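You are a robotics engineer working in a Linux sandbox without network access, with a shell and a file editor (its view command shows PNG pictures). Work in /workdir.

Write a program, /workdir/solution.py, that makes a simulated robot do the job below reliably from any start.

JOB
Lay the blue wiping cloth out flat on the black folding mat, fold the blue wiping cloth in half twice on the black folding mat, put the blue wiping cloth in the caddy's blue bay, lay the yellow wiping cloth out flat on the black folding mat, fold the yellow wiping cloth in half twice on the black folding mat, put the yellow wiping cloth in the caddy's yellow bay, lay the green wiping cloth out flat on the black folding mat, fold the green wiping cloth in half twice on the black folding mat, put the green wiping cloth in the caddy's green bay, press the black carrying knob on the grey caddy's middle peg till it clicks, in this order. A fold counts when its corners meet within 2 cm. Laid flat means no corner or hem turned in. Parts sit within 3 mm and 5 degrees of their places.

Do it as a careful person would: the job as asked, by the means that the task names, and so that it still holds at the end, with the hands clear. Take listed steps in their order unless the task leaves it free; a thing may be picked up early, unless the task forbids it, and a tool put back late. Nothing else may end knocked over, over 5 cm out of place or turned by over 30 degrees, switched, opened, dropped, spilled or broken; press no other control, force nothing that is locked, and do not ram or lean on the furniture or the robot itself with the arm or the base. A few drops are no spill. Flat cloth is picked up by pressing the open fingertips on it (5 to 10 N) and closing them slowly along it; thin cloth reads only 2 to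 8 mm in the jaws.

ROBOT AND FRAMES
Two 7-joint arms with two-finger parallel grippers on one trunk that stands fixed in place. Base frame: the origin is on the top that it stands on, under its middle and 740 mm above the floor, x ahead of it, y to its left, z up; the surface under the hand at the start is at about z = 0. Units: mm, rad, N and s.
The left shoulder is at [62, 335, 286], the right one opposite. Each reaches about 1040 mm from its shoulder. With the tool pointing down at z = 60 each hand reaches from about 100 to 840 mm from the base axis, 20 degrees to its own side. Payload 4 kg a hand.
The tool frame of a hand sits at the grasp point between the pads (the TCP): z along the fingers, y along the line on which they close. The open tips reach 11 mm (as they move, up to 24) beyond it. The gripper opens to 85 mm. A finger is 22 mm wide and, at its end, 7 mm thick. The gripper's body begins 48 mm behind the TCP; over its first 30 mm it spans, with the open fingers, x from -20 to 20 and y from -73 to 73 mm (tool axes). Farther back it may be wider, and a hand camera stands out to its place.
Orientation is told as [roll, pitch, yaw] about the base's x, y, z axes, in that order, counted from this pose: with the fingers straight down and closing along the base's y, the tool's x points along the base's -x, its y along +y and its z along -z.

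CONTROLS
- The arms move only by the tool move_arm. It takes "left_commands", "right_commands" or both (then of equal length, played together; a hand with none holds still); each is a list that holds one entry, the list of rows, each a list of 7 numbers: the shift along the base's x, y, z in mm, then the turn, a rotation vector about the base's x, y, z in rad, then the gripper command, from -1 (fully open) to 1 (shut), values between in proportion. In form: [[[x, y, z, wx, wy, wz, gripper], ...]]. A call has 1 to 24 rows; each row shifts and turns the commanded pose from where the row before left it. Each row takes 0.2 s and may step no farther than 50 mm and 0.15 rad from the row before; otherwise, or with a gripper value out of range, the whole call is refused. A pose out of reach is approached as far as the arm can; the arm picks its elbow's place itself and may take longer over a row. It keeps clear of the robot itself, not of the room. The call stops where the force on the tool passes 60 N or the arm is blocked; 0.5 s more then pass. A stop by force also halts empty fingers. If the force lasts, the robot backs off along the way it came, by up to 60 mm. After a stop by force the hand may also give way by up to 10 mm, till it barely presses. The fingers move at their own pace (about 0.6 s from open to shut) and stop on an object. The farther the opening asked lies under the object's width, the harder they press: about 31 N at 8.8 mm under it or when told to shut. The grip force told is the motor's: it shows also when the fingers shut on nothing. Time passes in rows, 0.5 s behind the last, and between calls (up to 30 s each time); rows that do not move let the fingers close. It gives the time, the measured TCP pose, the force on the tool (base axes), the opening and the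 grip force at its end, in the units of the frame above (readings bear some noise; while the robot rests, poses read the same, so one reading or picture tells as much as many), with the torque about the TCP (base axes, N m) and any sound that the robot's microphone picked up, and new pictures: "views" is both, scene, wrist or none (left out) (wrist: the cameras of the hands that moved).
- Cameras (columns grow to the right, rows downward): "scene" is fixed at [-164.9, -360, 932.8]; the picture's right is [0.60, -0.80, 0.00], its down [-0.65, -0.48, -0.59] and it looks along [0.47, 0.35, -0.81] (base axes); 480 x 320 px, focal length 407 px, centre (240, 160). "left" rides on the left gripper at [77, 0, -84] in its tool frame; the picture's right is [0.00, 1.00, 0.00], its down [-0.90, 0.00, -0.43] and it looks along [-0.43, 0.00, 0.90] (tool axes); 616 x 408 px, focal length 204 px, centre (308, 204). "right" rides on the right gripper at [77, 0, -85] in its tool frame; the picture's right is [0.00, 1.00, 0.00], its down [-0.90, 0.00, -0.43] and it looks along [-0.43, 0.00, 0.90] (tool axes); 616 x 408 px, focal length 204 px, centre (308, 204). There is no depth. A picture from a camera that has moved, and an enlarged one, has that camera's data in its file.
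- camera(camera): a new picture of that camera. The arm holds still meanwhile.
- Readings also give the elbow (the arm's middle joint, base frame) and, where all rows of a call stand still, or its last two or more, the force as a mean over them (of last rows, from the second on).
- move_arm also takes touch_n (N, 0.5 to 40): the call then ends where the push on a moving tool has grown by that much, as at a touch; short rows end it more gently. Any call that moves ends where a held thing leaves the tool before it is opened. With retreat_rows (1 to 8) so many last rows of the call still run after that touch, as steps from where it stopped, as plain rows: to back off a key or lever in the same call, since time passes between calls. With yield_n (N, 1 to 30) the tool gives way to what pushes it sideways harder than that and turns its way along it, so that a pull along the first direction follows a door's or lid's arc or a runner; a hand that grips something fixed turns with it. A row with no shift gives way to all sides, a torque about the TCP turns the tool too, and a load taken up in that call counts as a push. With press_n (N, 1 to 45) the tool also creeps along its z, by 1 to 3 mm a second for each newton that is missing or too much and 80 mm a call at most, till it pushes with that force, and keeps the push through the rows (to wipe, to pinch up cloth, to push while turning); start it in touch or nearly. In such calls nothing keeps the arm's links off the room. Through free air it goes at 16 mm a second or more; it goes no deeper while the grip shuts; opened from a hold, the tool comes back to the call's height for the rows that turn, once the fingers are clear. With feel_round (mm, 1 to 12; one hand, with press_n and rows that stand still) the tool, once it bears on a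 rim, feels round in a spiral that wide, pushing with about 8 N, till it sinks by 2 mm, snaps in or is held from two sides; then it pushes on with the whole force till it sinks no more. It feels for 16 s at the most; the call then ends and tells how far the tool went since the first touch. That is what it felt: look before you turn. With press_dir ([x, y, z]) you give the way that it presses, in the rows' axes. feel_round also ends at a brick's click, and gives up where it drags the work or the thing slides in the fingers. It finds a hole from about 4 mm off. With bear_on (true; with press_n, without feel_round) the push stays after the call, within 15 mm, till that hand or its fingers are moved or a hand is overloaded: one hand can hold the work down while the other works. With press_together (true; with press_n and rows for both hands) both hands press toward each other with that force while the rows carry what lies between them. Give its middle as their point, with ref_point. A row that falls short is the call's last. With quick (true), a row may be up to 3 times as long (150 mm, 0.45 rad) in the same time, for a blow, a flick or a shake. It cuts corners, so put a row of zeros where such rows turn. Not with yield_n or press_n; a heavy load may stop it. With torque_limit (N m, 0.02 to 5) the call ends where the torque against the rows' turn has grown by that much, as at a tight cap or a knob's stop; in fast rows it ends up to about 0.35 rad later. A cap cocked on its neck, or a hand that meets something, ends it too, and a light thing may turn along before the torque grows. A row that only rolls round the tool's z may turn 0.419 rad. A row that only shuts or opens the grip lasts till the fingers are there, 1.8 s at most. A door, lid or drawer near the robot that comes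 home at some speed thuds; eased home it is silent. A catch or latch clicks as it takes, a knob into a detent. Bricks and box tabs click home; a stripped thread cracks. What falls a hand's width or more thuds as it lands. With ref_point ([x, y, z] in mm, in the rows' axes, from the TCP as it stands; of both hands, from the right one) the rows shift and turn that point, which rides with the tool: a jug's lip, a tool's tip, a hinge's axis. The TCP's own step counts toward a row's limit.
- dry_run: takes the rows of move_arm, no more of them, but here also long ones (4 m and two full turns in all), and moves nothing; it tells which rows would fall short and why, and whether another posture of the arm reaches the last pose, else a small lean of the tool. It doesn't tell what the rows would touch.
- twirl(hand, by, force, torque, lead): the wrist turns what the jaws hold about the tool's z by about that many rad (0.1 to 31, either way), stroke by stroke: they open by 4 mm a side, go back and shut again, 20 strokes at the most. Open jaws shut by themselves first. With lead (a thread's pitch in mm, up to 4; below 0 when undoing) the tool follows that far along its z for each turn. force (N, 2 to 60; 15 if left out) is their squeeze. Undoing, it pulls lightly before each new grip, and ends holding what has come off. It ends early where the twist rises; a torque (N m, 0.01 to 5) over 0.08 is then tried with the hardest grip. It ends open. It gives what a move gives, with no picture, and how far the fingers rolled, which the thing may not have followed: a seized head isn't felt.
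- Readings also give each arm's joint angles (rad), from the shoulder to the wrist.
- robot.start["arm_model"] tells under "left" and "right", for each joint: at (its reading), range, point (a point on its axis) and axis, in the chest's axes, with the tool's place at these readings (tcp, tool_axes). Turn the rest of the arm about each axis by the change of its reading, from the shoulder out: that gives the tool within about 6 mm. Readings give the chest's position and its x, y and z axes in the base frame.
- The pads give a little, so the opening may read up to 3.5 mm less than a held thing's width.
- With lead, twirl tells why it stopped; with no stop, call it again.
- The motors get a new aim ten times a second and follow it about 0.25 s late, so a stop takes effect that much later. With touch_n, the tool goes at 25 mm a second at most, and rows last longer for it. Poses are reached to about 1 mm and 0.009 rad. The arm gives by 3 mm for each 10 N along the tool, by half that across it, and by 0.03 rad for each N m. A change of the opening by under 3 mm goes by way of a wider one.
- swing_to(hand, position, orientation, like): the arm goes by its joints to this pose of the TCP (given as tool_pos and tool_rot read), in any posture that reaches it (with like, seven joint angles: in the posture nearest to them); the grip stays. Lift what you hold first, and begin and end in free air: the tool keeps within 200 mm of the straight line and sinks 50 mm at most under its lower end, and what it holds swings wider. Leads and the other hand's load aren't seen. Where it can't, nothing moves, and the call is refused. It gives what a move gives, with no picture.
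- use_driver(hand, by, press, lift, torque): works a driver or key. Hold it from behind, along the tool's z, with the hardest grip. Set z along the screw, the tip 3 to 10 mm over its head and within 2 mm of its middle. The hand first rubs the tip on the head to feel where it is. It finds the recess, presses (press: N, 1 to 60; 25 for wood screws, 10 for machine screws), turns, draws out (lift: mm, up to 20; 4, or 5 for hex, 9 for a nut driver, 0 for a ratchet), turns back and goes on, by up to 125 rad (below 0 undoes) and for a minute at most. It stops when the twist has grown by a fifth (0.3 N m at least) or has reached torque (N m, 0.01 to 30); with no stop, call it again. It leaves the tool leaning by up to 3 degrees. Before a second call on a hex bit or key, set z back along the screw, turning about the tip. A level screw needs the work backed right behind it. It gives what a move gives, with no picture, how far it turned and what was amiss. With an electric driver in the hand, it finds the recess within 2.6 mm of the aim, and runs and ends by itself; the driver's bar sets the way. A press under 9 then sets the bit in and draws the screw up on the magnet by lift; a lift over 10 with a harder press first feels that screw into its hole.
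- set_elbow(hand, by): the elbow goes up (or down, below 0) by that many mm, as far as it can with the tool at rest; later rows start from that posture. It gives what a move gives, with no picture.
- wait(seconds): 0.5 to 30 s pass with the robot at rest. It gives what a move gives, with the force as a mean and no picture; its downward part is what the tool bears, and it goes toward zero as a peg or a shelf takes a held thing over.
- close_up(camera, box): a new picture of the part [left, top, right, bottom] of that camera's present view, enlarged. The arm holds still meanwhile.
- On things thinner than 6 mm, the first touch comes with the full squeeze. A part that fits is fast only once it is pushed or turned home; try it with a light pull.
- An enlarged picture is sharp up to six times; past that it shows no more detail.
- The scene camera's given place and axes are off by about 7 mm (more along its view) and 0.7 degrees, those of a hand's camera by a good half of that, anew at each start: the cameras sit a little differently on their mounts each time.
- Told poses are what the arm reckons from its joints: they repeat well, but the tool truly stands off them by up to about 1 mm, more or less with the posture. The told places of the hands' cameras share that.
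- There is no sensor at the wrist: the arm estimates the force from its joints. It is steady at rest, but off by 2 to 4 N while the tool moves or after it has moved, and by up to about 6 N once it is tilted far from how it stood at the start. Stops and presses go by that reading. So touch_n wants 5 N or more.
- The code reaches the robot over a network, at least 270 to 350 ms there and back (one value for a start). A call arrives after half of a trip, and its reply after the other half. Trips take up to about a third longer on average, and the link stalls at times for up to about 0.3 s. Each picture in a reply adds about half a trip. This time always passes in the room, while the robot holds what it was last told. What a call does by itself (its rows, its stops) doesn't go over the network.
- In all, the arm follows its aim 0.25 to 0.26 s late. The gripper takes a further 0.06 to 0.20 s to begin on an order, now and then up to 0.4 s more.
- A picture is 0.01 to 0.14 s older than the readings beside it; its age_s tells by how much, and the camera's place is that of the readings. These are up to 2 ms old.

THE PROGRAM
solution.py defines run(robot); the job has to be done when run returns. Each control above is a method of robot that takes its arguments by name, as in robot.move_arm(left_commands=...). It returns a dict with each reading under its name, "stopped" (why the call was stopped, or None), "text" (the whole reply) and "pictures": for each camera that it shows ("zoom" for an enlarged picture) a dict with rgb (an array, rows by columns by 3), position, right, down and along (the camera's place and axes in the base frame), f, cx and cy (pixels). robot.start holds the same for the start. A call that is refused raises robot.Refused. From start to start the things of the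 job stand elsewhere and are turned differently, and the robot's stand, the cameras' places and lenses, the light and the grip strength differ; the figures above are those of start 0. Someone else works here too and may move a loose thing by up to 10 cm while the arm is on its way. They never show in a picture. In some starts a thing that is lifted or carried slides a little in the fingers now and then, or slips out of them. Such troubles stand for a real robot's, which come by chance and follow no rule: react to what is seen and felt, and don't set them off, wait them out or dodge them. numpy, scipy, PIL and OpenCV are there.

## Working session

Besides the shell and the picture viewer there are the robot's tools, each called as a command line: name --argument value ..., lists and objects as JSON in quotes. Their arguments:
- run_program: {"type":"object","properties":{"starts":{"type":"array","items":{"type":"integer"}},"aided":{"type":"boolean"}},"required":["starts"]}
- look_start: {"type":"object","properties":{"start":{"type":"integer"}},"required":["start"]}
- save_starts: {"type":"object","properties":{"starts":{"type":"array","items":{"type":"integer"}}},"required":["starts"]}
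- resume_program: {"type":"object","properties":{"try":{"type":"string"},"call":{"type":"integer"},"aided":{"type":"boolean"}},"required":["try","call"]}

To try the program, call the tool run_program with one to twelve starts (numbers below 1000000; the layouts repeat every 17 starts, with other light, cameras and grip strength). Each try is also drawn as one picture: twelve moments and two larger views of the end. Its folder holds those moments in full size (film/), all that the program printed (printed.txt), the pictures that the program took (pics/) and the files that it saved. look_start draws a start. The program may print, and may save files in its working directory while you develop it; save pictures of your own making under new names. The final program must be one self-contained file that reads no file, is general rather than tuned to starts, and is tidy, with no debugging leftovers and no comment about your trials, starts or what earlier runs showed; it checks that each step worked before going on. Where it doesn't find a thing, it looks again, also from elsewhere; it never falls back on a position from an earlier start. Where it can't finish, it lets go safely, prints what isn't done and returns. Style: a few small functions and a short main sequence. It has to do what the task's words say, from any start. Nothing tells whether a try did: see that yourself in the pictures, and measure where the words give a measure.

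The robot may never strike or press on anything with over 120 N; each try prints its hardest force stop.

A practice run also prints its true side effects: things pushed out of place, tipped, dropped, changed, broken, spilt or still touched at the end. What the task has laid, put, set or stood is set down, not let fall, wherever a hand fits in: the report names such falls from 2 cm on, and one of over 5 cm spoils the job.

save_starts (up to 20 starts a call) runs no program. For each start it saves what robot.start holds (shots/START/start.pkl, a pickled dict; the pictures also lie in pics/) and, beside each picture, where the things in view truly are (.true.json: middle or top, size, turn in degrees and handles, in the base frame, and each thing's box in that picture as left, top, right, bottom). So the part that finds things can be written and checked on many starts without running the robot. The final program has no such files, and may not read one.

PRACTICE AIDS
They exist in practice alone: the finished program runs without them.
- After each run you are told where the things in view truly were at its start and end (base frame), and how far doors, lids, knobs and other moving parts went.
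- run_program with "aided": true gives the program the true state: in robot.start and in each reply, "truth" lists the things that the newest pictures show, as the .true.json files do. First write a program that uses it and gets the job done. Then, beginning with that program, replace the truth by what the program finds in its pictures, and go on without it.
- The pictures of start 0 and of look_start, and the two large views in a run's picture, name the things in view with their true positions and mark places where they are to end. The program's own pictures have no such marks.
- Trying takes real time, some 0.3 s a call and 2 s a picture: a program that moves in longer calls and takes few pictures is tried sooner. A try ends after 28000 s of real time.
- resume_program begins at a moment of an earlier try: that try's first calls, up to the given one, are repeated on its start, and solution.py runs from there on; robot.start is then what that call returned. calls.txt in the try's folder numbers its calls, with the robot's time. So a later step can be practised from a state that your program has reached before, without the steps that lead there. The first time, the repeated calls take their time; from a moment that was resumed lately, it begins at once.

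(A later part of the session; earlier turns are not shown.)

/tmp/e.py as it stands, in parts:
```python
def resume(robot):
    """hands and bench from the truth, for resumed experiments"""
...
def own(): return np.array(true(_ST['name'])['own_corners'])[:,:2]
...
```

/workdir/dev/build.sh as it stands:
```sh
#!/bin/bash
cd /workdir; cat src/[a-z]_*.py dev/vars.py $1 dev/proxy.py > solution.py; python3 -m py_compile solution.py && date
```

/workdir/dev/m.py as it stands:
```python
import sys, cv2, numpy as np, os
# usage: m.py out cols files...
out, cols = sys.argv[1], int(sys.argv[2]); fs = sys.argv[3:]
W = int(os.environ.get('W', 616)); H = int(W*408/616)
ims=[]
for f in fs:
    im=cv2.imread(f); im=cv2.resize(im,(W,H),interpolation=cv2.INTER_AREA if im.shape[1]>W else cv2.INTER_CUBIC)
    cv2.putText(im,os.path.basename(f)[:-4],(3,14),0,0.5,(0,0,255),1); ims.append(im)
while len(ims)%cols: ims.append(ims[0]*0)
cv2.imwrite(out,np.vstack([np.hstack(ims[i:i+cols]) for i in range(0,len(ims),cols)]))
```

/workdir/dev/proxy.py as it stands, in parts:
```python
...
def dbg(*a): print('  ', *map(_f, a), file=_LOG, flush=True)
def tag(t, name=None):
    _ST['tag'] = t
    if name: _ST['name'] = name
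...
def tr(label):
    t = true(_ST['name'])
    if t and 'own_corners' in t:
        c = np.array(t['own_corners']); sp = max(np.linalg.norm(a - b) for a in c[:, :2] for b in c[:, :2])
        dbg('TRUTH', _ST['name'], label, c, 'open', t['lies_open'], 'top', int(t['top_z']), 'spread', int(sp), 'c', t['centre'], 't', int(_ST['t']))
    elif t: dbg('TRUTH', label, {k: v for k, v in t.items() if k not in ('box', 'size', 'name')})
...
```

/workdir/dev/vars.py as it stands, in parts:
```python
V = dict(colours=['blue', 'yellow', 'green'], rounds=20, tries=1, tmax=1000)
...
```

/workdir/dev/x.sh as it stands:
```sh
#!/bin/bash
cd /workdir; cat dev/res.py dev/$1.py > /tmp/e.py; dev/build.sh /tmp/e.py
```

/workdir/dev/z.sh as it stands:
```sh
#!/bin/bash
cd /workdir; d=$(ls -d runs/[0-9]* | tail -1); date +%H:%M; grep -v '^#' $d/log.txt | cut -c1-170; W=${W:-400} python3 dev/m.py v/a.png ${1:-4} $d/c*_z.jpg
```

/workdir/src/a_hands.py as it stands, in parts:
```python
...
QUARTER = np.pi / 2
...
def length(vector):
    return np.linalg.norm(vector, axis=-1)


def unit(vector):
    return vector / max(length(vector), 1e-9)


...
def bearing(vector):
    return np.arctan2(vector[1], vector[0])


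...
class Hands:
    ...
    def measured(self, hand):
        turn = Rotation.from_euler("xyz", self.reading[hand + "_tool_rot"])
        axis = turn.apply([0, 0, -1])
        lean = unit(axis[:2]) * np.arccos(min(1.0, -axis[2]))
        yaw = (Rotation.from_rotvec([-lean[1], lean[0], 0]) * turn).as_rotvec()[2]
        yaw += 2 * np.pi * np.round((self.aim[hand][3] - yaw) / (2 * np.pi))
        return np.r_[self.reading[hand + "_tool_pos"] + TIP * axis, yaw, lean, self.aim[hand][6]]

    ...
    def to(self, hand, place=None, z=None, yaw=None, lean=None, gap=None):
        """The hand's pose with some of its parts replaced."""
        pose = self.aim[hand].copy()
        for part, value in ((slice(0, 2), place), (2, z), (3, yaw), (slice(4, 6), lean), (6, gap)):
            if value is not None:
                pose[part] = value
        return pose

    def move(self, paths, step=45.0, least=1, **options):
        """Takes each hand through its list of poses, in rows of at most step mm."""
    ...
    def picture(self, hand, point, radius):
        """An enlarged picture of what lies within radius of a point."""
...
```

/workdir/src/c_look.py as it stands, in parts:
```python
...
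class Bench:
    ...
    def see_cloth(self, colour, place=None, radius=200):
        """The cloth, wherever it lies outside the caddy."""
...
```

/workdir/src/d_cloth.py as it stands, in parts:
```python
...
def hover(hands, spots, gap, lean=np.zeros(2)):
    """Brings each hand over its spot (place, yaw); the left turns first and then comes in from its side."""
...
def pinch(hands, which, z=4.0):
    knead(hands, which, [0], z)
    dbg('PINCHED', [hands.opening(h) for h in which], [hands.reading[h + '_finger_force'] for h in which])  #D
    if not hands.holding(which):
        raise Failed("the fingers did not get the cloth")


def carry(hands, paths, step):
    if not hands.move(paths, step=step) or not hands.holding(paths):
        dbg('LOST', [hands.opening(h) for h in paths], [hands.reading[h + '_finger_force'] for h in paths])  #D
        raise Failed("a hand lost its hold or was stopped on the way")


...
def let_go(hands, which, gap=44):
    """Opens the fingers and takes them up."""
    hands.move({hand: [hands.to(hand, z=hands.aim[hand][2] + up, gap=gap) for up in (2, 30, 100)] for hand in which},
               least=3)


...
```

View /workdir/v/a.png

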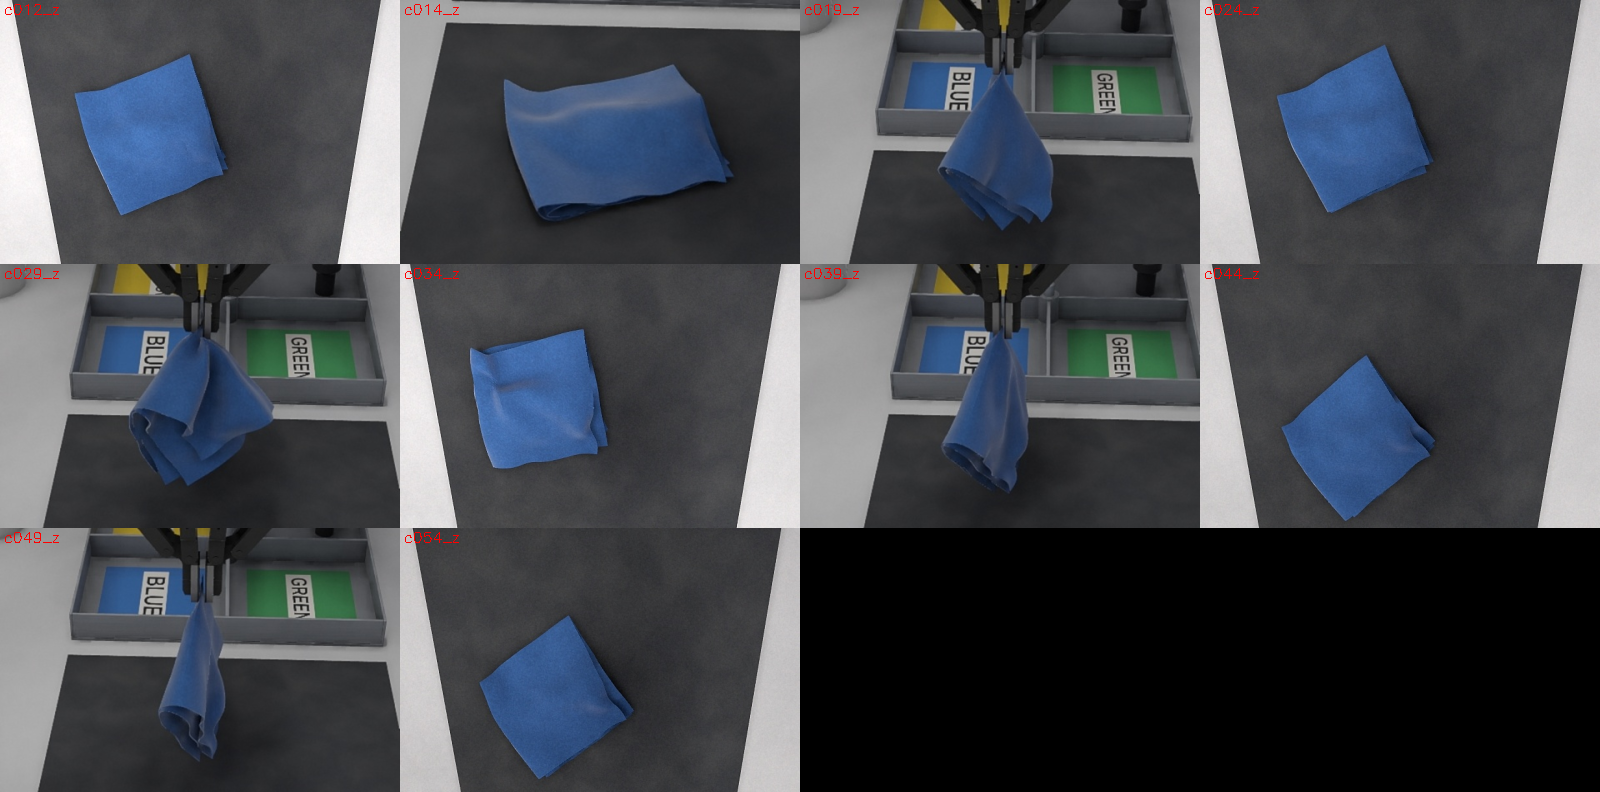

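```bash
cd /workdir
grep -B9 -m1 'upper arm' runs/050_start0/log.txt | cut -c1-150; echo; grep -B7 -m1 REFUSED runs/050_start1/log.txt | cut -c1-150; cat src/f_knob.py
```

```text
#113 [566] t=320.8 move_  l=[424,-85,115] y1.6 F[0,0,0] o=34.6/0.1 e[298,154]
#114 [589] t=329.1 move_  l=[424,-86,35] y1.6 F[0,0,2] o=2.9/11.4 e[319,127]
   PINCHED 2.90 11.40 [-0.2,0.9,2.3]
#115 [600] t=332.7 move_  l=[354,-86,186] y1.6 F[0,0,0] o=2.2/9.2 e[244,176]
   TRUTH blue up3 [[356,-40,3],[337,-135,54],[362,-161,81],[369,-22,7]] open 0.15 top 180 spread 139 c [354,-74,96] t 332
#116 [612] t=335.9 move_  l=[168,167,188] y1.6 F[0,0,0] o=2.2/9.5 e[23,356]
#117 [615] t=337.0 move_ blue_held l=[169,178,189] y1.6 F[0,0,0] o=2.2/9.6 e[13,360]
#118 [616] t=337.0 close blue_held 
#119 [624] t=339.9 move_ blue_held l=[84,166,188] y1.6 F[0,1,0] o=2.2/9.3 e[-17,387]
   TEXT the left upper arm leant on something, up to 50 N

#167 [902] t=500.2 move_  l=[444,-85,35] y1.6 F[1,0,1] o=1.5/42.4 e[324,127]
   PINCHED 1.50 42.40 [1.5,0.7,1.7]
#168 [911] t=503.1 move_  l=[374,-89,188] y1.6 F[1,0,0] o=1.5/43.0 e[248,169]
   TRUTH yellow up3 [[382,-158,59],[366,-116,5],[330,-107,3],[364,-107,48]] open 0.12 top 173 spread 72 c [372,-90,90] t 503
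#169 [925] t=507.2 move_  l=[169,328,189] y1.6 F[0,0,0] o=1.5/42.7 e[-31,350]
#170 [929] t=508.6 move_ yellow_held l=[170,338,189] y1.6 F[0,0,-1] o=1.5/42.4 e[-26,349]
#171 [930] t=508.6 close yellow_held 
#172 move_arm REFUSED row 4 steps farther than a row can; nothing moved


# ---------------------------------------------------------------- the knob

def over_knob(hands, place, z, gap):
    """The left hand's pose for a knob at that place; it leans so that the elbow keeps off the room's wall."""
    return hands.to("left", place + 2 * Y, z, QUARTER, 0.27 * Y, gap)


def has_knob(hands):
    return 31 < hands.opening("left") < 39


def pick_knob(hands, bench):
    for _ in range(4):
        tag('knob', 'black carry')  #D
        knob = bench.see_knob()
        dbg('KNOB', knob); tr('knob'); tag('')  #D
        hands.move({"left": [over_knob(hands, knob, z, 56) for z in (100, 62)]})
        if hands.move({"left": [over_knob(hands, knob, 40, 56)]}, step=5, touch_n=10) or hands.aim["left"][2] < 44:
            hands.move({"left": [hands.to("left", gap=0)]}, least=3)
            hands.move({"left": [hands.to("left", z=110)]}, step=25)
            if has_knob(hands):
                return
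        let_go(hands, ["left"], 56)
    raise Failed("the knob could not be picked up")


def lower_knob(hands, place, above, lowest):
    """Brings the knob over a place and down till it bears on something."""
    hands.move({"left": [over_knob(hands, place, z, 0) for z in (110, above)]}, step=25)
    hands.move({"left": [hands.to("left", z=lowest)]}, step=3, touch_n=6)


def stand_knob_aside(hands, bench):
    """Stands the held knob in the bay that has no label."""
    lower_knob(hands, bench.caddy - sum(bench.bays.values()) @ bench.axes, 55, 36)
    let_go(hands, ["left"], 56)


def clear_bay(hands, bench, colour):
    """Finds a bay, and takes the knob out of it if it stands there."""
    for _ in range(4):
        tag('bay')  #D
        knob = bench.see_knob()
        if abs(bench.axes @ (knob - bench.caddy) - bench.bays[colour]).max() > 82:
            return bench.see_bay(colour, around(bench.caddy - 20 * Y, 70))
        pick_knob(hands, bench)
        stand_knob_aside(hands, bench)
        tag('', colour)  #D
    raise Failed(f"the knob is in the {colour} bay")


def press_knob_on(hands, bench):
    """Sets the knob on the peg and presses till the click is heard."""
    for _ in range(5):
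        pick_knob(hands, bench)
        tag('peg')  #D
        peg = bench.see_peg()
        dbg('PEG', peg); tag('')  #D
        hands.clicked = False
        lower_knob(hands, peg, 100, 72)
        for options in ({"press_n": 25, "feel_round": 6}, {"press_n": 40, "feel_round": 10}):
            if has_knob(hands) and not hands.clicked:
                hands.move({"left": [hands.measured("left")]}, least=3, press_dir=[0, 0, -1], **options)
        tr('felt')  #D
        if hands.clicked:
            return let_go(hands, ["left"], 60)
        hands.move({"left": [hands.to("left", z=110)]}, step=5)
        if has_knob(hands):
            stand_knob_aside(hands, bench)
    raise Failed("the knob did not click onto the peg")


# ---------------------------------------------------------------- the job

def run(robot):
    hands, chance = Hands(robot), np.random.default_rng(0)
    to_do = [f"folding and stowing the {colour} cloth" for colour in HUES] + ["pressing the knob on"]
    try:
        bench = Bench(hands)
        for colour in V['colours']:
            put_away(hands, bench, colour, chance)
            to_do.pop(0)
        press_knob_on(hands, bench)
        dbg('DONE'); tag('final'); look(hands, "left", bench.caddy, 190, turned=1)  #D
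    except (Failed, robot.Refused) as trouble:
        print(f"Stopped: {trouble}. Not done: {', '.join(to_do)}.")
        set_down(hands)
```

```bash
cd /workdir && cat src/b_see.py
```

```text
# ---------------------------------------------------------------- seeing

class Plan:
    """A picture redrawn on a level plane, one pixel to the millimetre."""

    def __init__(self, picture, centre, half=260, z=4.0):
        self.picture, self.origin = picture, centre - half
        x, y = np.meshgrid(*(start + np.arange(2 * half) for start in self.origin))
        self.points = np.dstack([x, y])
        rays = np.dstack([x, y, np.full_like(x, z)]) - picture["position"]
        slopes = rays @ np.c_[picture["right"], picture["down"]] / np.maximum(rays @ picture["along"], 1)[..., None]
        pixels = (picture["f"] * slopes + (picture["cx"] - 0.5, picture["cy"] - 0.5)).astype(np.float32)
        above_fingers = slopes[..., 1] < 0.16
        self.seen = ((pixels >= 0) & (pixels <= picture["rgb"].shape[1::-1])).all(2) & above_fingers
        rgb = cv2.remap(np.float32(picture["rgb"]), pixels, None, cv2.INTER_LINEAR, borderMode=cv2.BORDER_REPLICATE)
        rgb = cv2.GaussianBlur(rgb, (0, 0), 0.6)
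        greys = rgb[self.seen & (np.ptp(rgb, axis=2) < 0.3 * rgb.max(2))]
        cast = np.median(greys / greys.mean(1, keepdims=True), axis=0) if len(greys) else 1.0
        self.rgb = np.float32(rgb / cast)
        self.hue, self.saturation, self.value = cv2.split(cv2.cvtColor(self.rgb, cv2.COLOR_RGB2HSV))

    def coloured(self, colour):
        low, high = HUES[colour]
        vivid = (self.saturation > 0.28) & (self.saturation * self.value > 14)
        return self.seen & vivid & (self.hue > low) & (self.hue < high)

    def outlines(self, mask, least):
        """The outlines of the patches of at least that area, largest first, anticlockwise in 1 mm steps."""
        mask = cv2.morphologyEx(np.uint8(mask), cv2.MORPH_CLOSE, np.ones((3, 3), np.uint8))
        mask = cv2.morphologyEx(mask, cv2.MORPH_OPEN, np.ones((3, 3), np.uint8))
        found = cv2.findContours(mask, cv2.RETR_EXTERNAL, cv2.CHAIN_APPROX_NONE)[0]
        rings = []
        for contour in sorted(found, key=cv2.contourArea, reverse=True):
            if cv2.contourArea(contour) > least:
                ring = gaussian_filter1d(contour[::-1, 0] + self.origin, 1.0, axis=0, mode="wrap")
                along = np.cumsum(length(ring - np.roll(ring, 1, 0)))
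                rings.append(np.column_stack([np.interp(np.arange(along[-1]), along, part, period=along[-1])
                                              for part in ring.T]))
        return rings


class Box:
    """The smallest rectangle round some points; its first axis is the one nearest to x."""

    def __init__(self, points):
        angle = np.radians((cv2.minAreaRect(np.float32(points))[2] + 45) % 90 - 45)
        self.angle, self.axes = angle, np.array([heading(angle), across(heading(angle))])
        local = points @ self.axes.T
        self.centre, self.size = (local.min(0) + local.max(0)) / 2 @ self.axes, np.ptp(local, axis=0)
        self.filled = area(points) / self.size.prod()

    def holds(self, points, margin=0.0):
        return (abs((points - self.centre) @ self.axes.T) < self.size / 2 + margin).all(-1)


def area(ring):
    return cv2.contourArea(np.float32(ring))


def find_mat(picture, centre):
    plan = Plan(picture, centre, z=2)
    dark = plan.seen & (plan.value < 0.55 * np.percentile(plan.value[plan.seen], 75)) & (plan.saturation < 0.3)
    dark = cv2.morphologyEx(np.uint8(dark), cv2.MORPH_OPEN, np.ones((9, 9), np.uint8))
    for ring in plan.outlines(dark, 25000):
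        box = Box(cv2.convexHull(np.float32(ring))[:, 0])
        if SIDE + 20 < box.size.min() and box.size.max() < 420 and box.filled > 0.9:
            return box
    return None


def find_label(plan, colour):
    """The coloured square on the floor of a bay."""
    for ring in plan.outlines(plan.coloured(colour), 5000):
        box = Box(cv2.convexHull(np.float32(ring))[:, 0])
        if 100 < box.size.min() and box.size.max() < 125 and box.filled > 0.9:
            return box
    return None


def find_disc(plan, radius, darker, allowed):
    """The middle of the best round edge; of a dark thing, only the side away from the camera shows."""
    light = cv2.GaussianBlur(np.log(plan.rgb.mean(2) + 10), (0, 0), 0.7)
    slope = np.dstack(np.gradient(light if darker else -light)[::-1])
    away = plan.points - plan.picture["position"][:2]
    total, count = 0.0, 0.0
    for way in map(heading, np.linspace(0, 2 * np.pi, 24, endpoint=False)):
        edge = (slope @ way) ** 3 / (length(slope) ** 3 + 0.012 ** 3) * plan.seen
        shows = (away @ way > -0.4 * length(away)) | (not darker)
        total += shows * cv2.warpAffine(edge, np.c_[np.eye(2), -radius * way], edge.shape)
        count += shows
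    score = cv2.GaussianBlur(total / count, (0, 0), 0.8) * allowed
    dbg('disc', score.max())  #D
    if score.max() < 0.4:
        return None
    best = plan.points[np.unravel_index(score.argmax(), score.shape)]
    near = length(plan.points - best) < 3
    return np.average(plan.points[near], axis=0, weights=np.maximum(score[near], 0) ** 4)


def find_knob(picture, centre, half):
    plan = Plan(picture, centre, half, z=51)
    small, large = (cv2.getStructuringElement(cv2.MORPH_ELLIPSE, (size, size)) for size in (23, 71))
    value = cv2.GaussianBlur(plan.value, (0, 0), 1.5)
    spot = cv2.morphologyEx(value, cv2.MORPH_CLOSE, large) / (cv2.dilate(value, small) + 1) * plan.seen
    spot *= cv2.blur(plan.saturation, (15, 15)) < 0.35
    dbg('spot', spot.max())  #D
    return find_disc(plan, 17.7, True, spot > max(1.2, spot.max() ** 0.6))


def find_peg(picture, centre, half):
    return find_disc(Plan(picture, centre, half, z=WALL), 11.6, False, True)


def fit_line(points):
    middle = points.mean(0)
    way = np.linalg.svd(points - middle, full_matrices=False)[2][0]
    way *= np.sign(way @ (points[-1] - points[0]))
    return middle, way, abs(cross(points - middle, way)).max()


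def meeting_point(ring, index, offsets):
    """Where the outline's stretches on both sides of a point would meet, their directions, and how bent they are."""
    (p, u, bent_p), (q, v, bent_q) = (fit_line(ring.take(index + side * offsets, 0, mode="wrap")) for side in (1, -1))
    return p + u * cross(q - p, v) / max(cross(u, v), 0.1), u, v, max(bent_p, bent_q)


class Corner:
    """A bend in a cloth's outline, and how much it looks like one of the cloth's own corners."""

    def __init__(self, cloth, index, turns):
        ring = cloth.ring
        meeting, u, v, bent = meeting_point(ring, index, np.arange(3, 21))
        blunt, angle = length(ring - meeting).min(), np.degrees(np.arccos(np.clip(u @ v, -1, 1)))
        self.index, self.point = index, meeting if blunt < 4 else ring[index]
        runs = [9 + np.argmax(np.r_[abs(turns.take(index + side * np.arange(9, 240), mode="wrap")) > 0.42, True])
                for side in (1, -1)]
        doubt = (min(abs(angle - 87) / 14, 2.0 if angle < 87 else 5.0) + max(blunt - 2, 0) / 3 + bent
                 + 8 * cloth.roughness(ring[index], 42) + 40 / (min(runs) + 20))
        self.trust = 1 / (1 + np.exp(doubt - 3))
        ideal, u, v, _ = meeting_point(ring, index, np.arange(45, 100))
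        self.inward, near = unit(u + v), ring.take(index + np.arange(-60, 61), 0, mode="wrap")
        depths = (near - ideal) @ self.inward
        self.missing = depths.min()
        self.sharp = 68 < angle < 112 and blunt < 4 and self.missing < 11
        front = near[depths < self.missing + 7].mean(0)
        self.front = self.point if self.sharp else front - ((front - ideal) @ self.inward - self.missing) * self.inward
        self.ideal = self.point if self.sharp else ideal
        self.feat = [angle, blunt, self.missing, length(ideal - self.point)]  #D


class Cloth:
    """A cloth as seen from above."""

    def __init__(self, plan, ring):
        self.ring, self.box, self.spread = ring, Box(ring), area(ring) / SIDE ** 2
        mask = cv2.fillPoly(np.zeros(plan.seen.shape, np.uint8), [np.int32(np.round(ring - plan.origin))], 1)
        self.centre = plan.points[mask > 0].mean(0)
        self.whole = plan.seen[cv2.dilate(mask, np.ones((5, 5))) > 0].all()
        weight, inner = np.float32(cv2.erode(mask, np.ones((3, 3)))), cv2.erode(mask, np.ones((7, 7))) > 0
        fine, coarse = (cv2.GaussianBlur(np.log(plan.rgb + 15) * weight[..., None], (0, 0), blur)[inner]
                        / cv2.GaussianBlur(weight, (0, 0), blur)[inner][:, None] for blur in (1.2, 4))
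        self.creases = np.c_[plan.points[inner], abs(fine - coarse).max(1)]
        before, after = ring - np.roll(ring, 8, 0), np.roll(ring, -8, 0) - ring
        turns = np.arctan2(cross(before, after), (before * after).sum(1))
        self.corners = [Corner(self, i, turns) for i in np.flatnonzero(turns > 0.5)
                        if turns[i] >= turns.take(range(i - 9, i + 10), mode="wrap").max()]

    def roughness(self, place, radius):
        near = self.creases[length(self.creases[:, :2] - place) < radius, 2]
        return np.percentile(np.r_[near, 1.0], 95)

    def shows_flap(self, corner):
        return self.roughness(corner.front, max(corner.missing, 14) + 8) > 0.065

    def dent(self, corners):
        """The deepest dent in the hems between these corners, as (depth, point, inward)."""
        dents = []
        for first, last in zip(corners, corners[1:] + corners[:1]):
            hem = np.roll(self.ring, -first.index, 0)[4:(last.index - first.index) % len(self.ring) - 3]
            inward = across(unit(last.point - first.point))
            for reach in (18, 30):
                depths = (hem[reach:-reach] - (hem[:-2 * reach] + hem[2 * reach:]) / 2) @ inward
                dents.append((depths.max(), hem[reach + depths.argmax()], inward))
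        return max(dents, key=lambda dent: dent[0])

    def square(self):
        """The four corners, anticlockwise, if the cloth lies nearly open."""
        if self.spread < 0.72 or len(self.corners) < 4:
            return None
        best = max(itertools.combinations(self.corners, 4), key=lambda four: area([one.point for one in four]))
        points = np.array([corner.point for corner in best])
        sides = length(points - np.roll(points, 1, 0))
        return list(best) if 180 < sides.min() and sides.max() < 256 and area(points) > 0.85 * area(self.ring) else None

    def grip(self, index):
        """Where to pinch the edge at this point of the outline, and which way the edge runs there."""
        middle, way, _ = fit_line(self.ring.take(range(index - 11, index + 12), 0, mode="wrap"))
        return middle + 18 * across(way), way
```

```bash
cd /workdir && cat > dev/t11.py <<'E'
import pickle,glob,sys,numpy as np
for d in sorted(sum([glob.glob(f'runs/{a}*') for a in sys.argv[1:]],[])):
    try: R=pickle.load(open(d+'/log.pkl','rb'))
    except Exception: continue
    last={}
    for n,t,r in R:
        for x in r.get('truth') or []:
            nm=x['name']
            if 'bay' in nm or 'centre' not in x: continue
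            c=np.array(x['centre'])
            if nm in last and np.linalg.norm(c-last[nm][1])>12:
                near=min(np.linalg.norm(np.array(rr[h+'_tool_pos'])[:2]-cc[:2])+999*(rr[h+'_tool_pos'][2]>130 and rr[h+'_finger_force']<1) for m,_,rr in R if last[nm][0]<=m<=n for h in('left','right') for cc in (c,last[nm][1]))
                if near>200 or 'caddy' in nm: print(d[5:],nm[:12],last[nm][0],n,r['t'],last[nm][1],c,int(near))
            last[nm]=(n,c)
E
python3 dev/t11.py 032 044 045 050 | head -40
cat > dev/e54.py <<'E'
V['cal']=dict(right=[4,-3.1,2.3],left=[-8.4,1.1,.6])
def glide(g,h,end,way,drop,run=230,lean=0):
    carry(g,{h:[g.to(h,end-way*run,drop+20)]},25)
    tr('up')
    carry(g,{h:[g.to(h,end-way*run*.45,drop*.6),g.to(h,end-way*15,drop*.2,lean=-lean*way),g.to(h,end,10,lean=-lean*way)]},20)
    let_go(g,[h],30); tr('laid')
def run(robot):
    g,b=resume(robot); h='right'
    def pic(): tag('z'); g.picture('right',g.measured('right')[:3],45); tag('')
    c=own(); mid=c.mean(0); M=mid+Y*119
    hover(g,{h:(M-4*Y,-QUARTER)},44)
    pinch(g,[h]); pic()
    g.move({h:[g.to(h,M-50*Y,100),g.to(h,M-30*Y,160)]},step=20)
    glide(g,h,np.array([260,-40.]),-X,125)
    for k in range(3):
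        cl=b.see_cloth('blue',radius=130)
        box=cl.box; dbg(box.size,box.angle,box.filled)
        C=own().mean(0); M=cl.ring[length(cl.ring-C).argmax()]; dbg('M',M)
        d=unit(C-M); spot=M+(10,16,22)[k]*d; yaw=bearing(d)-QUARTER
        hover(g,{h:(spot,yaw)},(40,44,66)[k]); g.move({h:[g.to(h,z=(7,8,4)[k])]},step=30); pic()
        if k==0: g.move({h:[g.to(h,gap=0)]},least=4)
        else: pinch(g,[h],8)
        pic()
        g.move({h:[g.to(h,spot+(C-spot)*.2,80),g.to(h,spot+(C-spot)*.6,190,-QUARTER)]},step=20); pic()
        glide(g,h,np.array([260,-90]),-X,155)
E
dev/x.sh e54
```

```text
032_start3 blue wiping  64 65 227.4 [ 313. -131.  196.] [ 297. -175.   18.] 1014
032_start3 blue wiping  116 117 390.0 [ 411. -121.   61.] [ 426. -144.   18.] 1027
032_start3 blue wiping  131 132 439.1 [ 470. -187.  280.] [ 471. -189.  237.] 1023
032_start7 blue wiping  44 45 151.1 [300. -78. 210.] [ 278. -103.   12.] 1050
032_start7 blue wiping  94 95 318.0 [ 473. -207.  233.] [ 502. -203.   19.] 1008
032_start7 blue wiping  124 125 406.6 [416.   6.  74.] [408.   5.  23.] 1007
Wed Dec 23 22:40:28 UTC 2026Traceback (most recent call last):
  File "/workdir/dev/t11.py", line 12, in <module>
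    near=min(np.linalg.norm(np.array(rr[h+'_tool_pos'])[:2]-cc[:2])+999*(rr[h+'_tool_pos'][2]>130 and rr[h+'_finger_force']<1) for m,_,rr in R if last[nm][0]<=m<=n for h in('left','right') for cc in (c,last[nm][1]))
  File "/workdir/dev/t11.py", line 12, in <genexpr>
    near=min(np.linalg.norm(np.array(rr[h+'_tool_pos'])[:2]-cc[:2])+999*(rr[h+'_tool_pos'][2]>130 and rr[h+'_finger_force']<1) for m,_,rr in R if last[nm][0]<=m<=n for h in('left','right') for cc in (c,last[nm][1]))
                                     ~~^^^^^^^^^^^^^^^
KeyError: 'left_tool_pos'
```

resume_program --try "050_start1" --call 78 --aided true

```text
start 1: the program ran to its end; ended at 323 s after 49 calls; force stops 0; side effects: none; picture: runs/054_start1/film.png
truly, at the start (base frame, mm): blue wiping cloth middle [320.0, -89.0, 16.0], its own corners [[371.0, 7.0, 3.0], [373.0, -112.0, 3.0], [341.0, -197.0, 3.0], [272.0, -44.0, 3.0]], 39% lying open; black folding mat top [360.0, -95.0, 2.0], turned -90.0 degrees; caddy's blue bay top [278.0, 165.0, 4.0], turned -90.0 degrees; yellow wiping cloth middle [267.0, -334.0, 15.0], its own corners [[207.0, -348.0, 19.0], [225.0, -423.0, 1.0], [404.0, -295.0, 3.0], [227.0, -215.0, 5.0]], 47% lying open; caddy's yellow bay top [278.0, 330.0, 4.0], turned -90.0 degrees; green wiping cloth middle [524.0, -372.0, 15.0], its own corners [[413.0, -299.0, 1.0], [554.0, -318.0, 1.0], [620.0, -348.0, 1.0], [540.0, -496.0, 4.0]], 41% lying open; caddy's green bay top [443.0, 165.0, 4.0], turned -90.0 degrees; black carrying knob middle [480.0, 316.0, 29.0], turned -41.0 degrees; hand paste tin middle [670.0, -260.0, 30.0], turned -90.0 degrees; glove box middle [670.0, 140.0, 30.0], turned -93.0 degrees; grey caddy middle [360.0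, 248.0, 27.0], turned -90.0 degrees; swab box middle [670.0, -70.0, 23.0], turned -91.0 degrees; hairnet box middle [670.0, -460.0, 35.0], turned -87.0 degrees
truly, at the end (base frame, mm): blue wiping cloth middle [312.0, -111.0, 6.0], its own corners [[389.0, -156.0, 5.0], [392.0, -110.0, 4.0], [387.0, -121.0, 10.0], [381.0, -155.0, 4.0]], 29% lying open; black folding mat top [360.0, -95.0, 2.0], turned -90.0 degrees; caddy's blue bay top [278.0, 165.0, 4.0], turned -90.0 degrees; yellow wiping cloth middle [267.0, -334.0, 15.0], its own corners [[207.0, -348.0, 18.0], [225.0, -423.0, 1.0], [404.0, -295.0, 3.0], [227.0, -215.0, 5.0]], 47% lying open; caddy's yellow bay top [278.0, 330.0, 4.0], turned -90.0 degrees; green wiping cloth middle [524.0, -372.0, 15.0], its own corners [[413.0, -299.0, 1.0], [554.0, -318.0, 1.0], [620.0, -348.0, 1.0], [540.0, -496.0, 4.0]], 41% lying open; caddy's green bay top [443.0, 165.0, 4.0], turned -90.0 degrees; black carrying knob middle [480.0, 316.0, 29.0], turned -41.0 degrees; grey caddy middle [360.0, 248.0, 27.0], turned -90.0 degrees; glove box middle [670.0, 140.0, 30.0], turned -93.0 degrees; swab box middle [670.0, -70.0, 23.0], turned -91.0 degrees
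```

```bash
cd /workdir && dev/z.sh 4
```

```text
22:45
   PINCHED [2] [43]
   TRUTH blue up [[471,-97,8],[472,-96,11],[486,-110,16],[466,-93,15]] open 0.12 top 159 spread 26 c [487,-74,84] t 245
   TRUTH blue laid [[389,-101,4],[391,-99,5],[389,-107,7],[381,-107,4]] open 0.26 top 27 spread 12 c [314,-73,6] t 253
   [129,127] 0.37 0.95
   M [238,-35]
   TRUTH blue up [[500,-141,25],[495,-132,26],[506,-141,35],[495,-138,30]] open 0.10 top 186 spread 14 c [496,-115,104] t 268
   TRUTH blue laid [[399,-155,5],[400,-141,5],[396,-148,8],[393,-155,3]] open 0.27 top 22 spread 15 c [321,-122,6] t 275
   [131,131] 0.43 0.94
   M [241,-92]
   PINCHED [3.6] [11]
   TRUTH blue up [[509,-142,35],[507,-134,35],[512,-144,42],[500,-134,41]] open 0.10 top 189 spread 15 c [498,-113,111] t 292
   TRUTH blue laid [[394,-145,4],[396,-135,5],[392,-139,9],[385,-149,3]] open 0.27 top 21 spread 17 c [316,-114,6] t 298
   [131,129] 0.45 0.95
   M [237,-82]
   PINCHED [2.7] [43]
   TRUTH blue up [[517,-147,41],[497,-115,46],[505,-126,58],[503,-142,47]] open 0.10 top 190 spread 37 c [497,-109,121] t 316
   TRUTH blue laid [[389,-156,5],[392,-110,4],[387,-121,10],[381,-155,4]] open 0.29 top 27 spread 46 c [312,-111,6] t 323
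```

View /workdir/v/a.png

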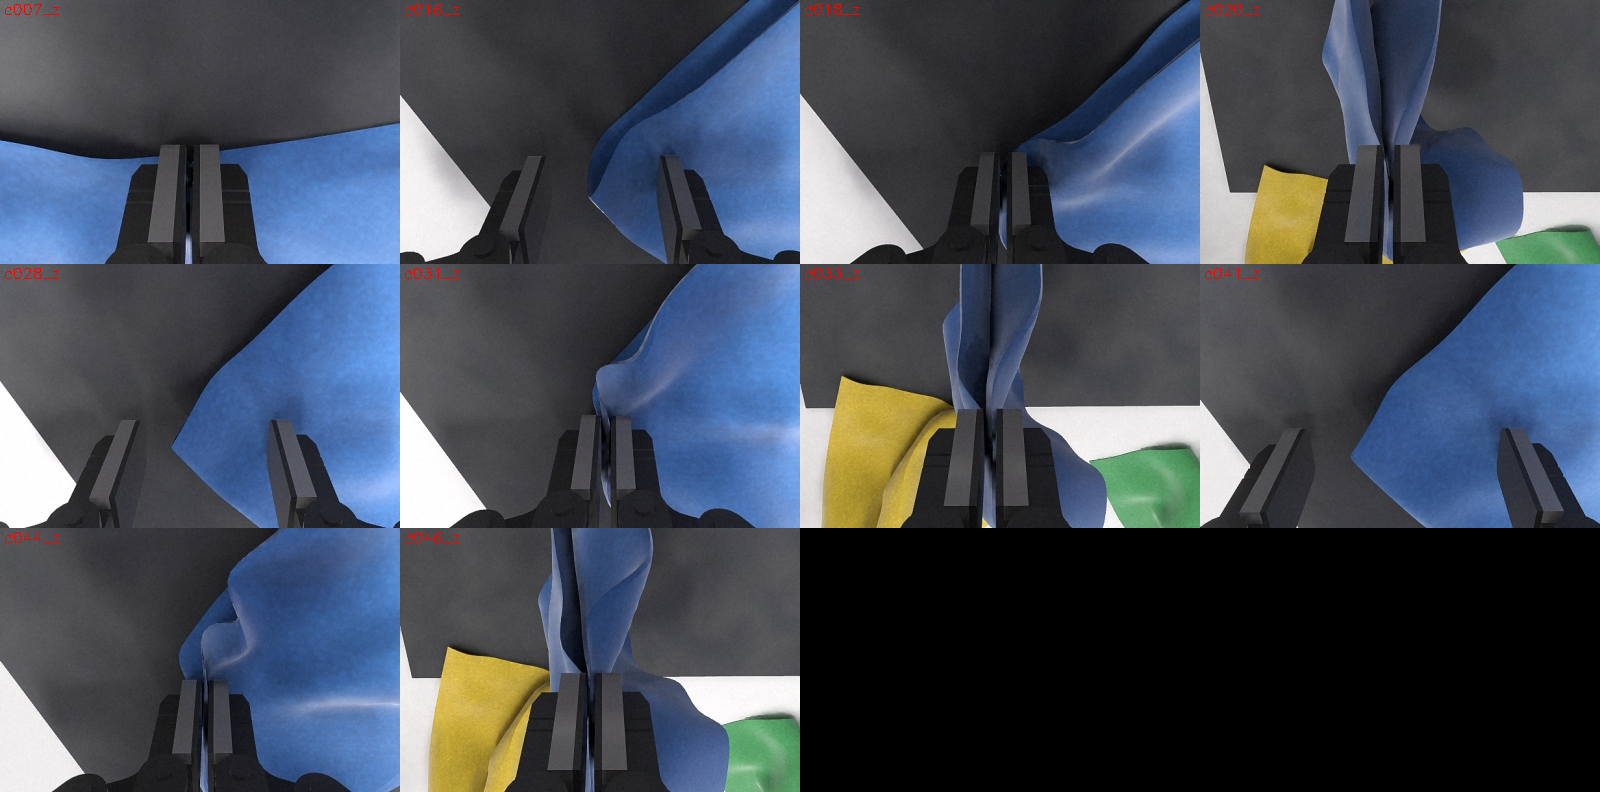

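```bash
cd /workdir
sed -i "s/for m,_,rr in R if last/for m,_,rr in R if 'left_tool_pos' in rr and 'right_tool_pos' in rr and last/; s/if near>200 or/if (near>200 and last[nm][1][2]<40 and c[2]<40) or/; s/r\['t'\]/r.get('t')/" dev/t11.py; python3 dev/t11.py 032 044 045 050 | head -40
```

```text
044_start0 grey caddy 38 39 110.2 [361. 248.  27.] [362. 247.  69.] 2
044_start0 grey caddy 39 40 112.7 [362. 247.  69.] [445. 279.  27.] 2
044_start0 grey caddy 58 59 144.9 [447. 279.  27.] [452. 278.  99.] 11
044_start0 grey caddy 59 60 146.3 [452. 278.  99.] [361. 289. 124.] 11
044_start0 grey caddy 61 62 148.5 [361. 289. 124.] [338. 242.  87.] 12
044_start0 grey caddy 62 63 151.5 [338. 242.  87.] [338. 243.  55.] 11
044_start0 grey caddy 63 64 171.2 [338. 243.  55.] [346. 242.  27.] 11
044_start0 grey caddy 65 66 192.1 [352. 243.  27.] [353. 241.  97.] 10
044_start0 grey caddy 66 67 194.9 [353. 241.  97.] [423. 278.  27.] 12
044_start5 grey caddy 38 39 128.9 [364. 238.  27.] [361. 236.  59.] 2
044_start5 grey caddy 39 40 131.7 [361. 236.  59.] [442. 284.  27.] 2
044_start5 grey caddy 49 50 149.5 [447. 283.  28.] [447. 282. 101.] 11
044_start5 grey caddy 50 51 150.8 [447. 282. 101.] [361. 288. 125.] 12
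044_start5 grey caddy 52 53 152.4 [361. 288. 124.] [430. 288. 124.] 21
044_start5 grey caddy 54 55 154.1 [431. 288. 124.] [290. 288. 125.] 21
044_start5 grey caddy 56 57 156.5 [290. 288. 125.] [268. 237.  91.] 14
044_start5 grey caddy 57 58 160.0 [268. 237.  91.] [266. 239.  59.] 12
044_start5 grey caddy 58 59 183.2 [266. 239.  59.] [262. 231.  28.] 10
044_start5 grey caddy 60 61 198.2 [260. 234.  28.] [268. 223.  28.] 19
050_start0 black carryi 218 219 606.6 [510. 359.  29.] [525. 354.  29.] 332
050_start0 grey caddy 218 219 606.6 [360. 248.  27.] [374. 245.  27.] 203
050_start10 black carryi 379 380 993.8 [480. 354.  29.] [495. 348.  29.] 303
050_start10 grey caddy 379 380 993.8 [360. 248.  27.] [373. 245.  27.] 205
```

```bash
cd /workdir && cat > dev/t11.py <<'E'
import pickle,glob,sys,numpy as np
for d in sorted(sum([glob.glob(f'runs/{a}*') for a in sys.argv[1:]],[])):
    try: R=[x for x in pickle.load(open(d+'/log.pkl','rb')) if 'left_tool_pos' in x[2] and 'right_tool_pos' in x[2]]
    except Exception: continue
    last={}
    for i,(n,t,r) in enumerate(R):
        for x in r.get('truth') or []:
            nm=x['name']
            if 'bay' in nm or 'centre' not in x: continue
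            c=np.array(x['centre'])
            if nm in last and np.linalg.norm(c-last[nm][1])>12 and c[2]<40 and last[nm][1][2]<40:
                near=min(np.linalg.norm(np.array(rr[h+'_tool_pos'])[:2]-cc[:2])+999*(rr[h+'_tool_pos'][2]>60 and rr[h+'_finger_force']<1) for m,_,rr in R[last[nm][0]:i] for h in('left','right') for cc in (c,last[nm][1]))
                if near>200: print(d[5:],nm[:12],R[last[nm][0]][0],n,r.get('t'),last[nm][1],c,int(near),x.get('own_corners'),last[nm][2].get('own_corners'))
            last[nm]=(i,c,x)
E
python3 dev/t11.py 024 032 044 045 050 | head -20
```

```text
032_start7 blue wiping  33 34 112.8 [331. -83.  25.] [334. -88.  14.] 1082 [[382.0, 17.0, 3.0], [413.0, -108.0, 4.0], [357.0, -224.0, 3.0], [284.0, -43.0, 3.0]] [[383.0, 17.0, 3.0], [413.0, -109.0, 4.0], [344.0, -181.0, 80.0], [284.0, -43.0, 3.0]]
032_start7 blue wiping  113 114 365.5 [364. -75.  24.] [366. -81.  12.] 1059 [[435.0, 28.0, 13.0], [452.0, -194.0, 32.0], [302.0, -116.0, 10.0], [249.0, 8.0, 3.0]] [[435.0, 27.0, 13.0], [420.0, -143.0, 111.0], [301.0, -116.0, 5.0], [248.0, 11.0, 3.0]]
050_start0 black carryi 218 219 606.6 [510. 359.  29.] [525. 354.  29.] 332 None None
050_start0 grey caddy 218 219 606.6 [360. 248.  27.] [374. 245.  27.] 203 None None
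050_start10 yellow wipin 371 372 977.4 [362. -82.   7.] [377. -80.   6.] 1036 [[330.0, -143.0, 9.0], [319.0, -136.0, 3.0], [310.0, -133.0, 7.0], [318.0, -118.0, 17.0]] [[313.0, -147.0, 8.0], [310.0, -139.0, 3.0], [299.0, -135.0, 6.0], [298.0, -123.0, 19.0]]
050_start10 blue wiping  373 374 984.2 [269. 159.  33.] [259. 173.  26.] 250 [[280.0, 112.0, 5.0], [244.0, 127.0, 5.0], [198.0, 202.0, 5.0], [323.0, 174.0, 5.0]] [[298.0, 107.0, 5.0], [237.0, 129.0, 5.0], [198.0, 199.0, 5.0], [323.0, 173.0, 5.0]]
050_start10 black carryi 379 380 993.8 [480. 354.  29.] [495. 348.  29.] 303 None None
050_start10 grey caddy 379 380 993.8 [360. 248.  27.] [373. 245.  27.] 205 None None
050_start12 yellow wipin 194 195 549.3 [370. -82.   6.] [379. -70.   7.] 1044 [[320.0, -124.0, 8.0], [334.0, -129.0, 4.0], [314.0, -119.0, 8.0], [316.0, -107.0, 19.0]] [[320.0, -147.0, 8.0], [336.0, -147.0, 4.0], [312.0, -140.0, 8.0], [310.0, -129.0, 19.0]]
050_start15 yellow wipin 225 226 662.7 [377. -86.   7.] [390. -87.   7.] 1035 [[345.0, -148.0, 3.0], [333.0, -144.0, 3.0], [333.0, -146.0, 4.0], [346.0, -149.0, 4.0]] [[334.0, -146.0, 3.0], [321.0, -141.0, 3.0], [315.0, -145.0, 5.0], [329.0, -148.0, 4.0]]
```

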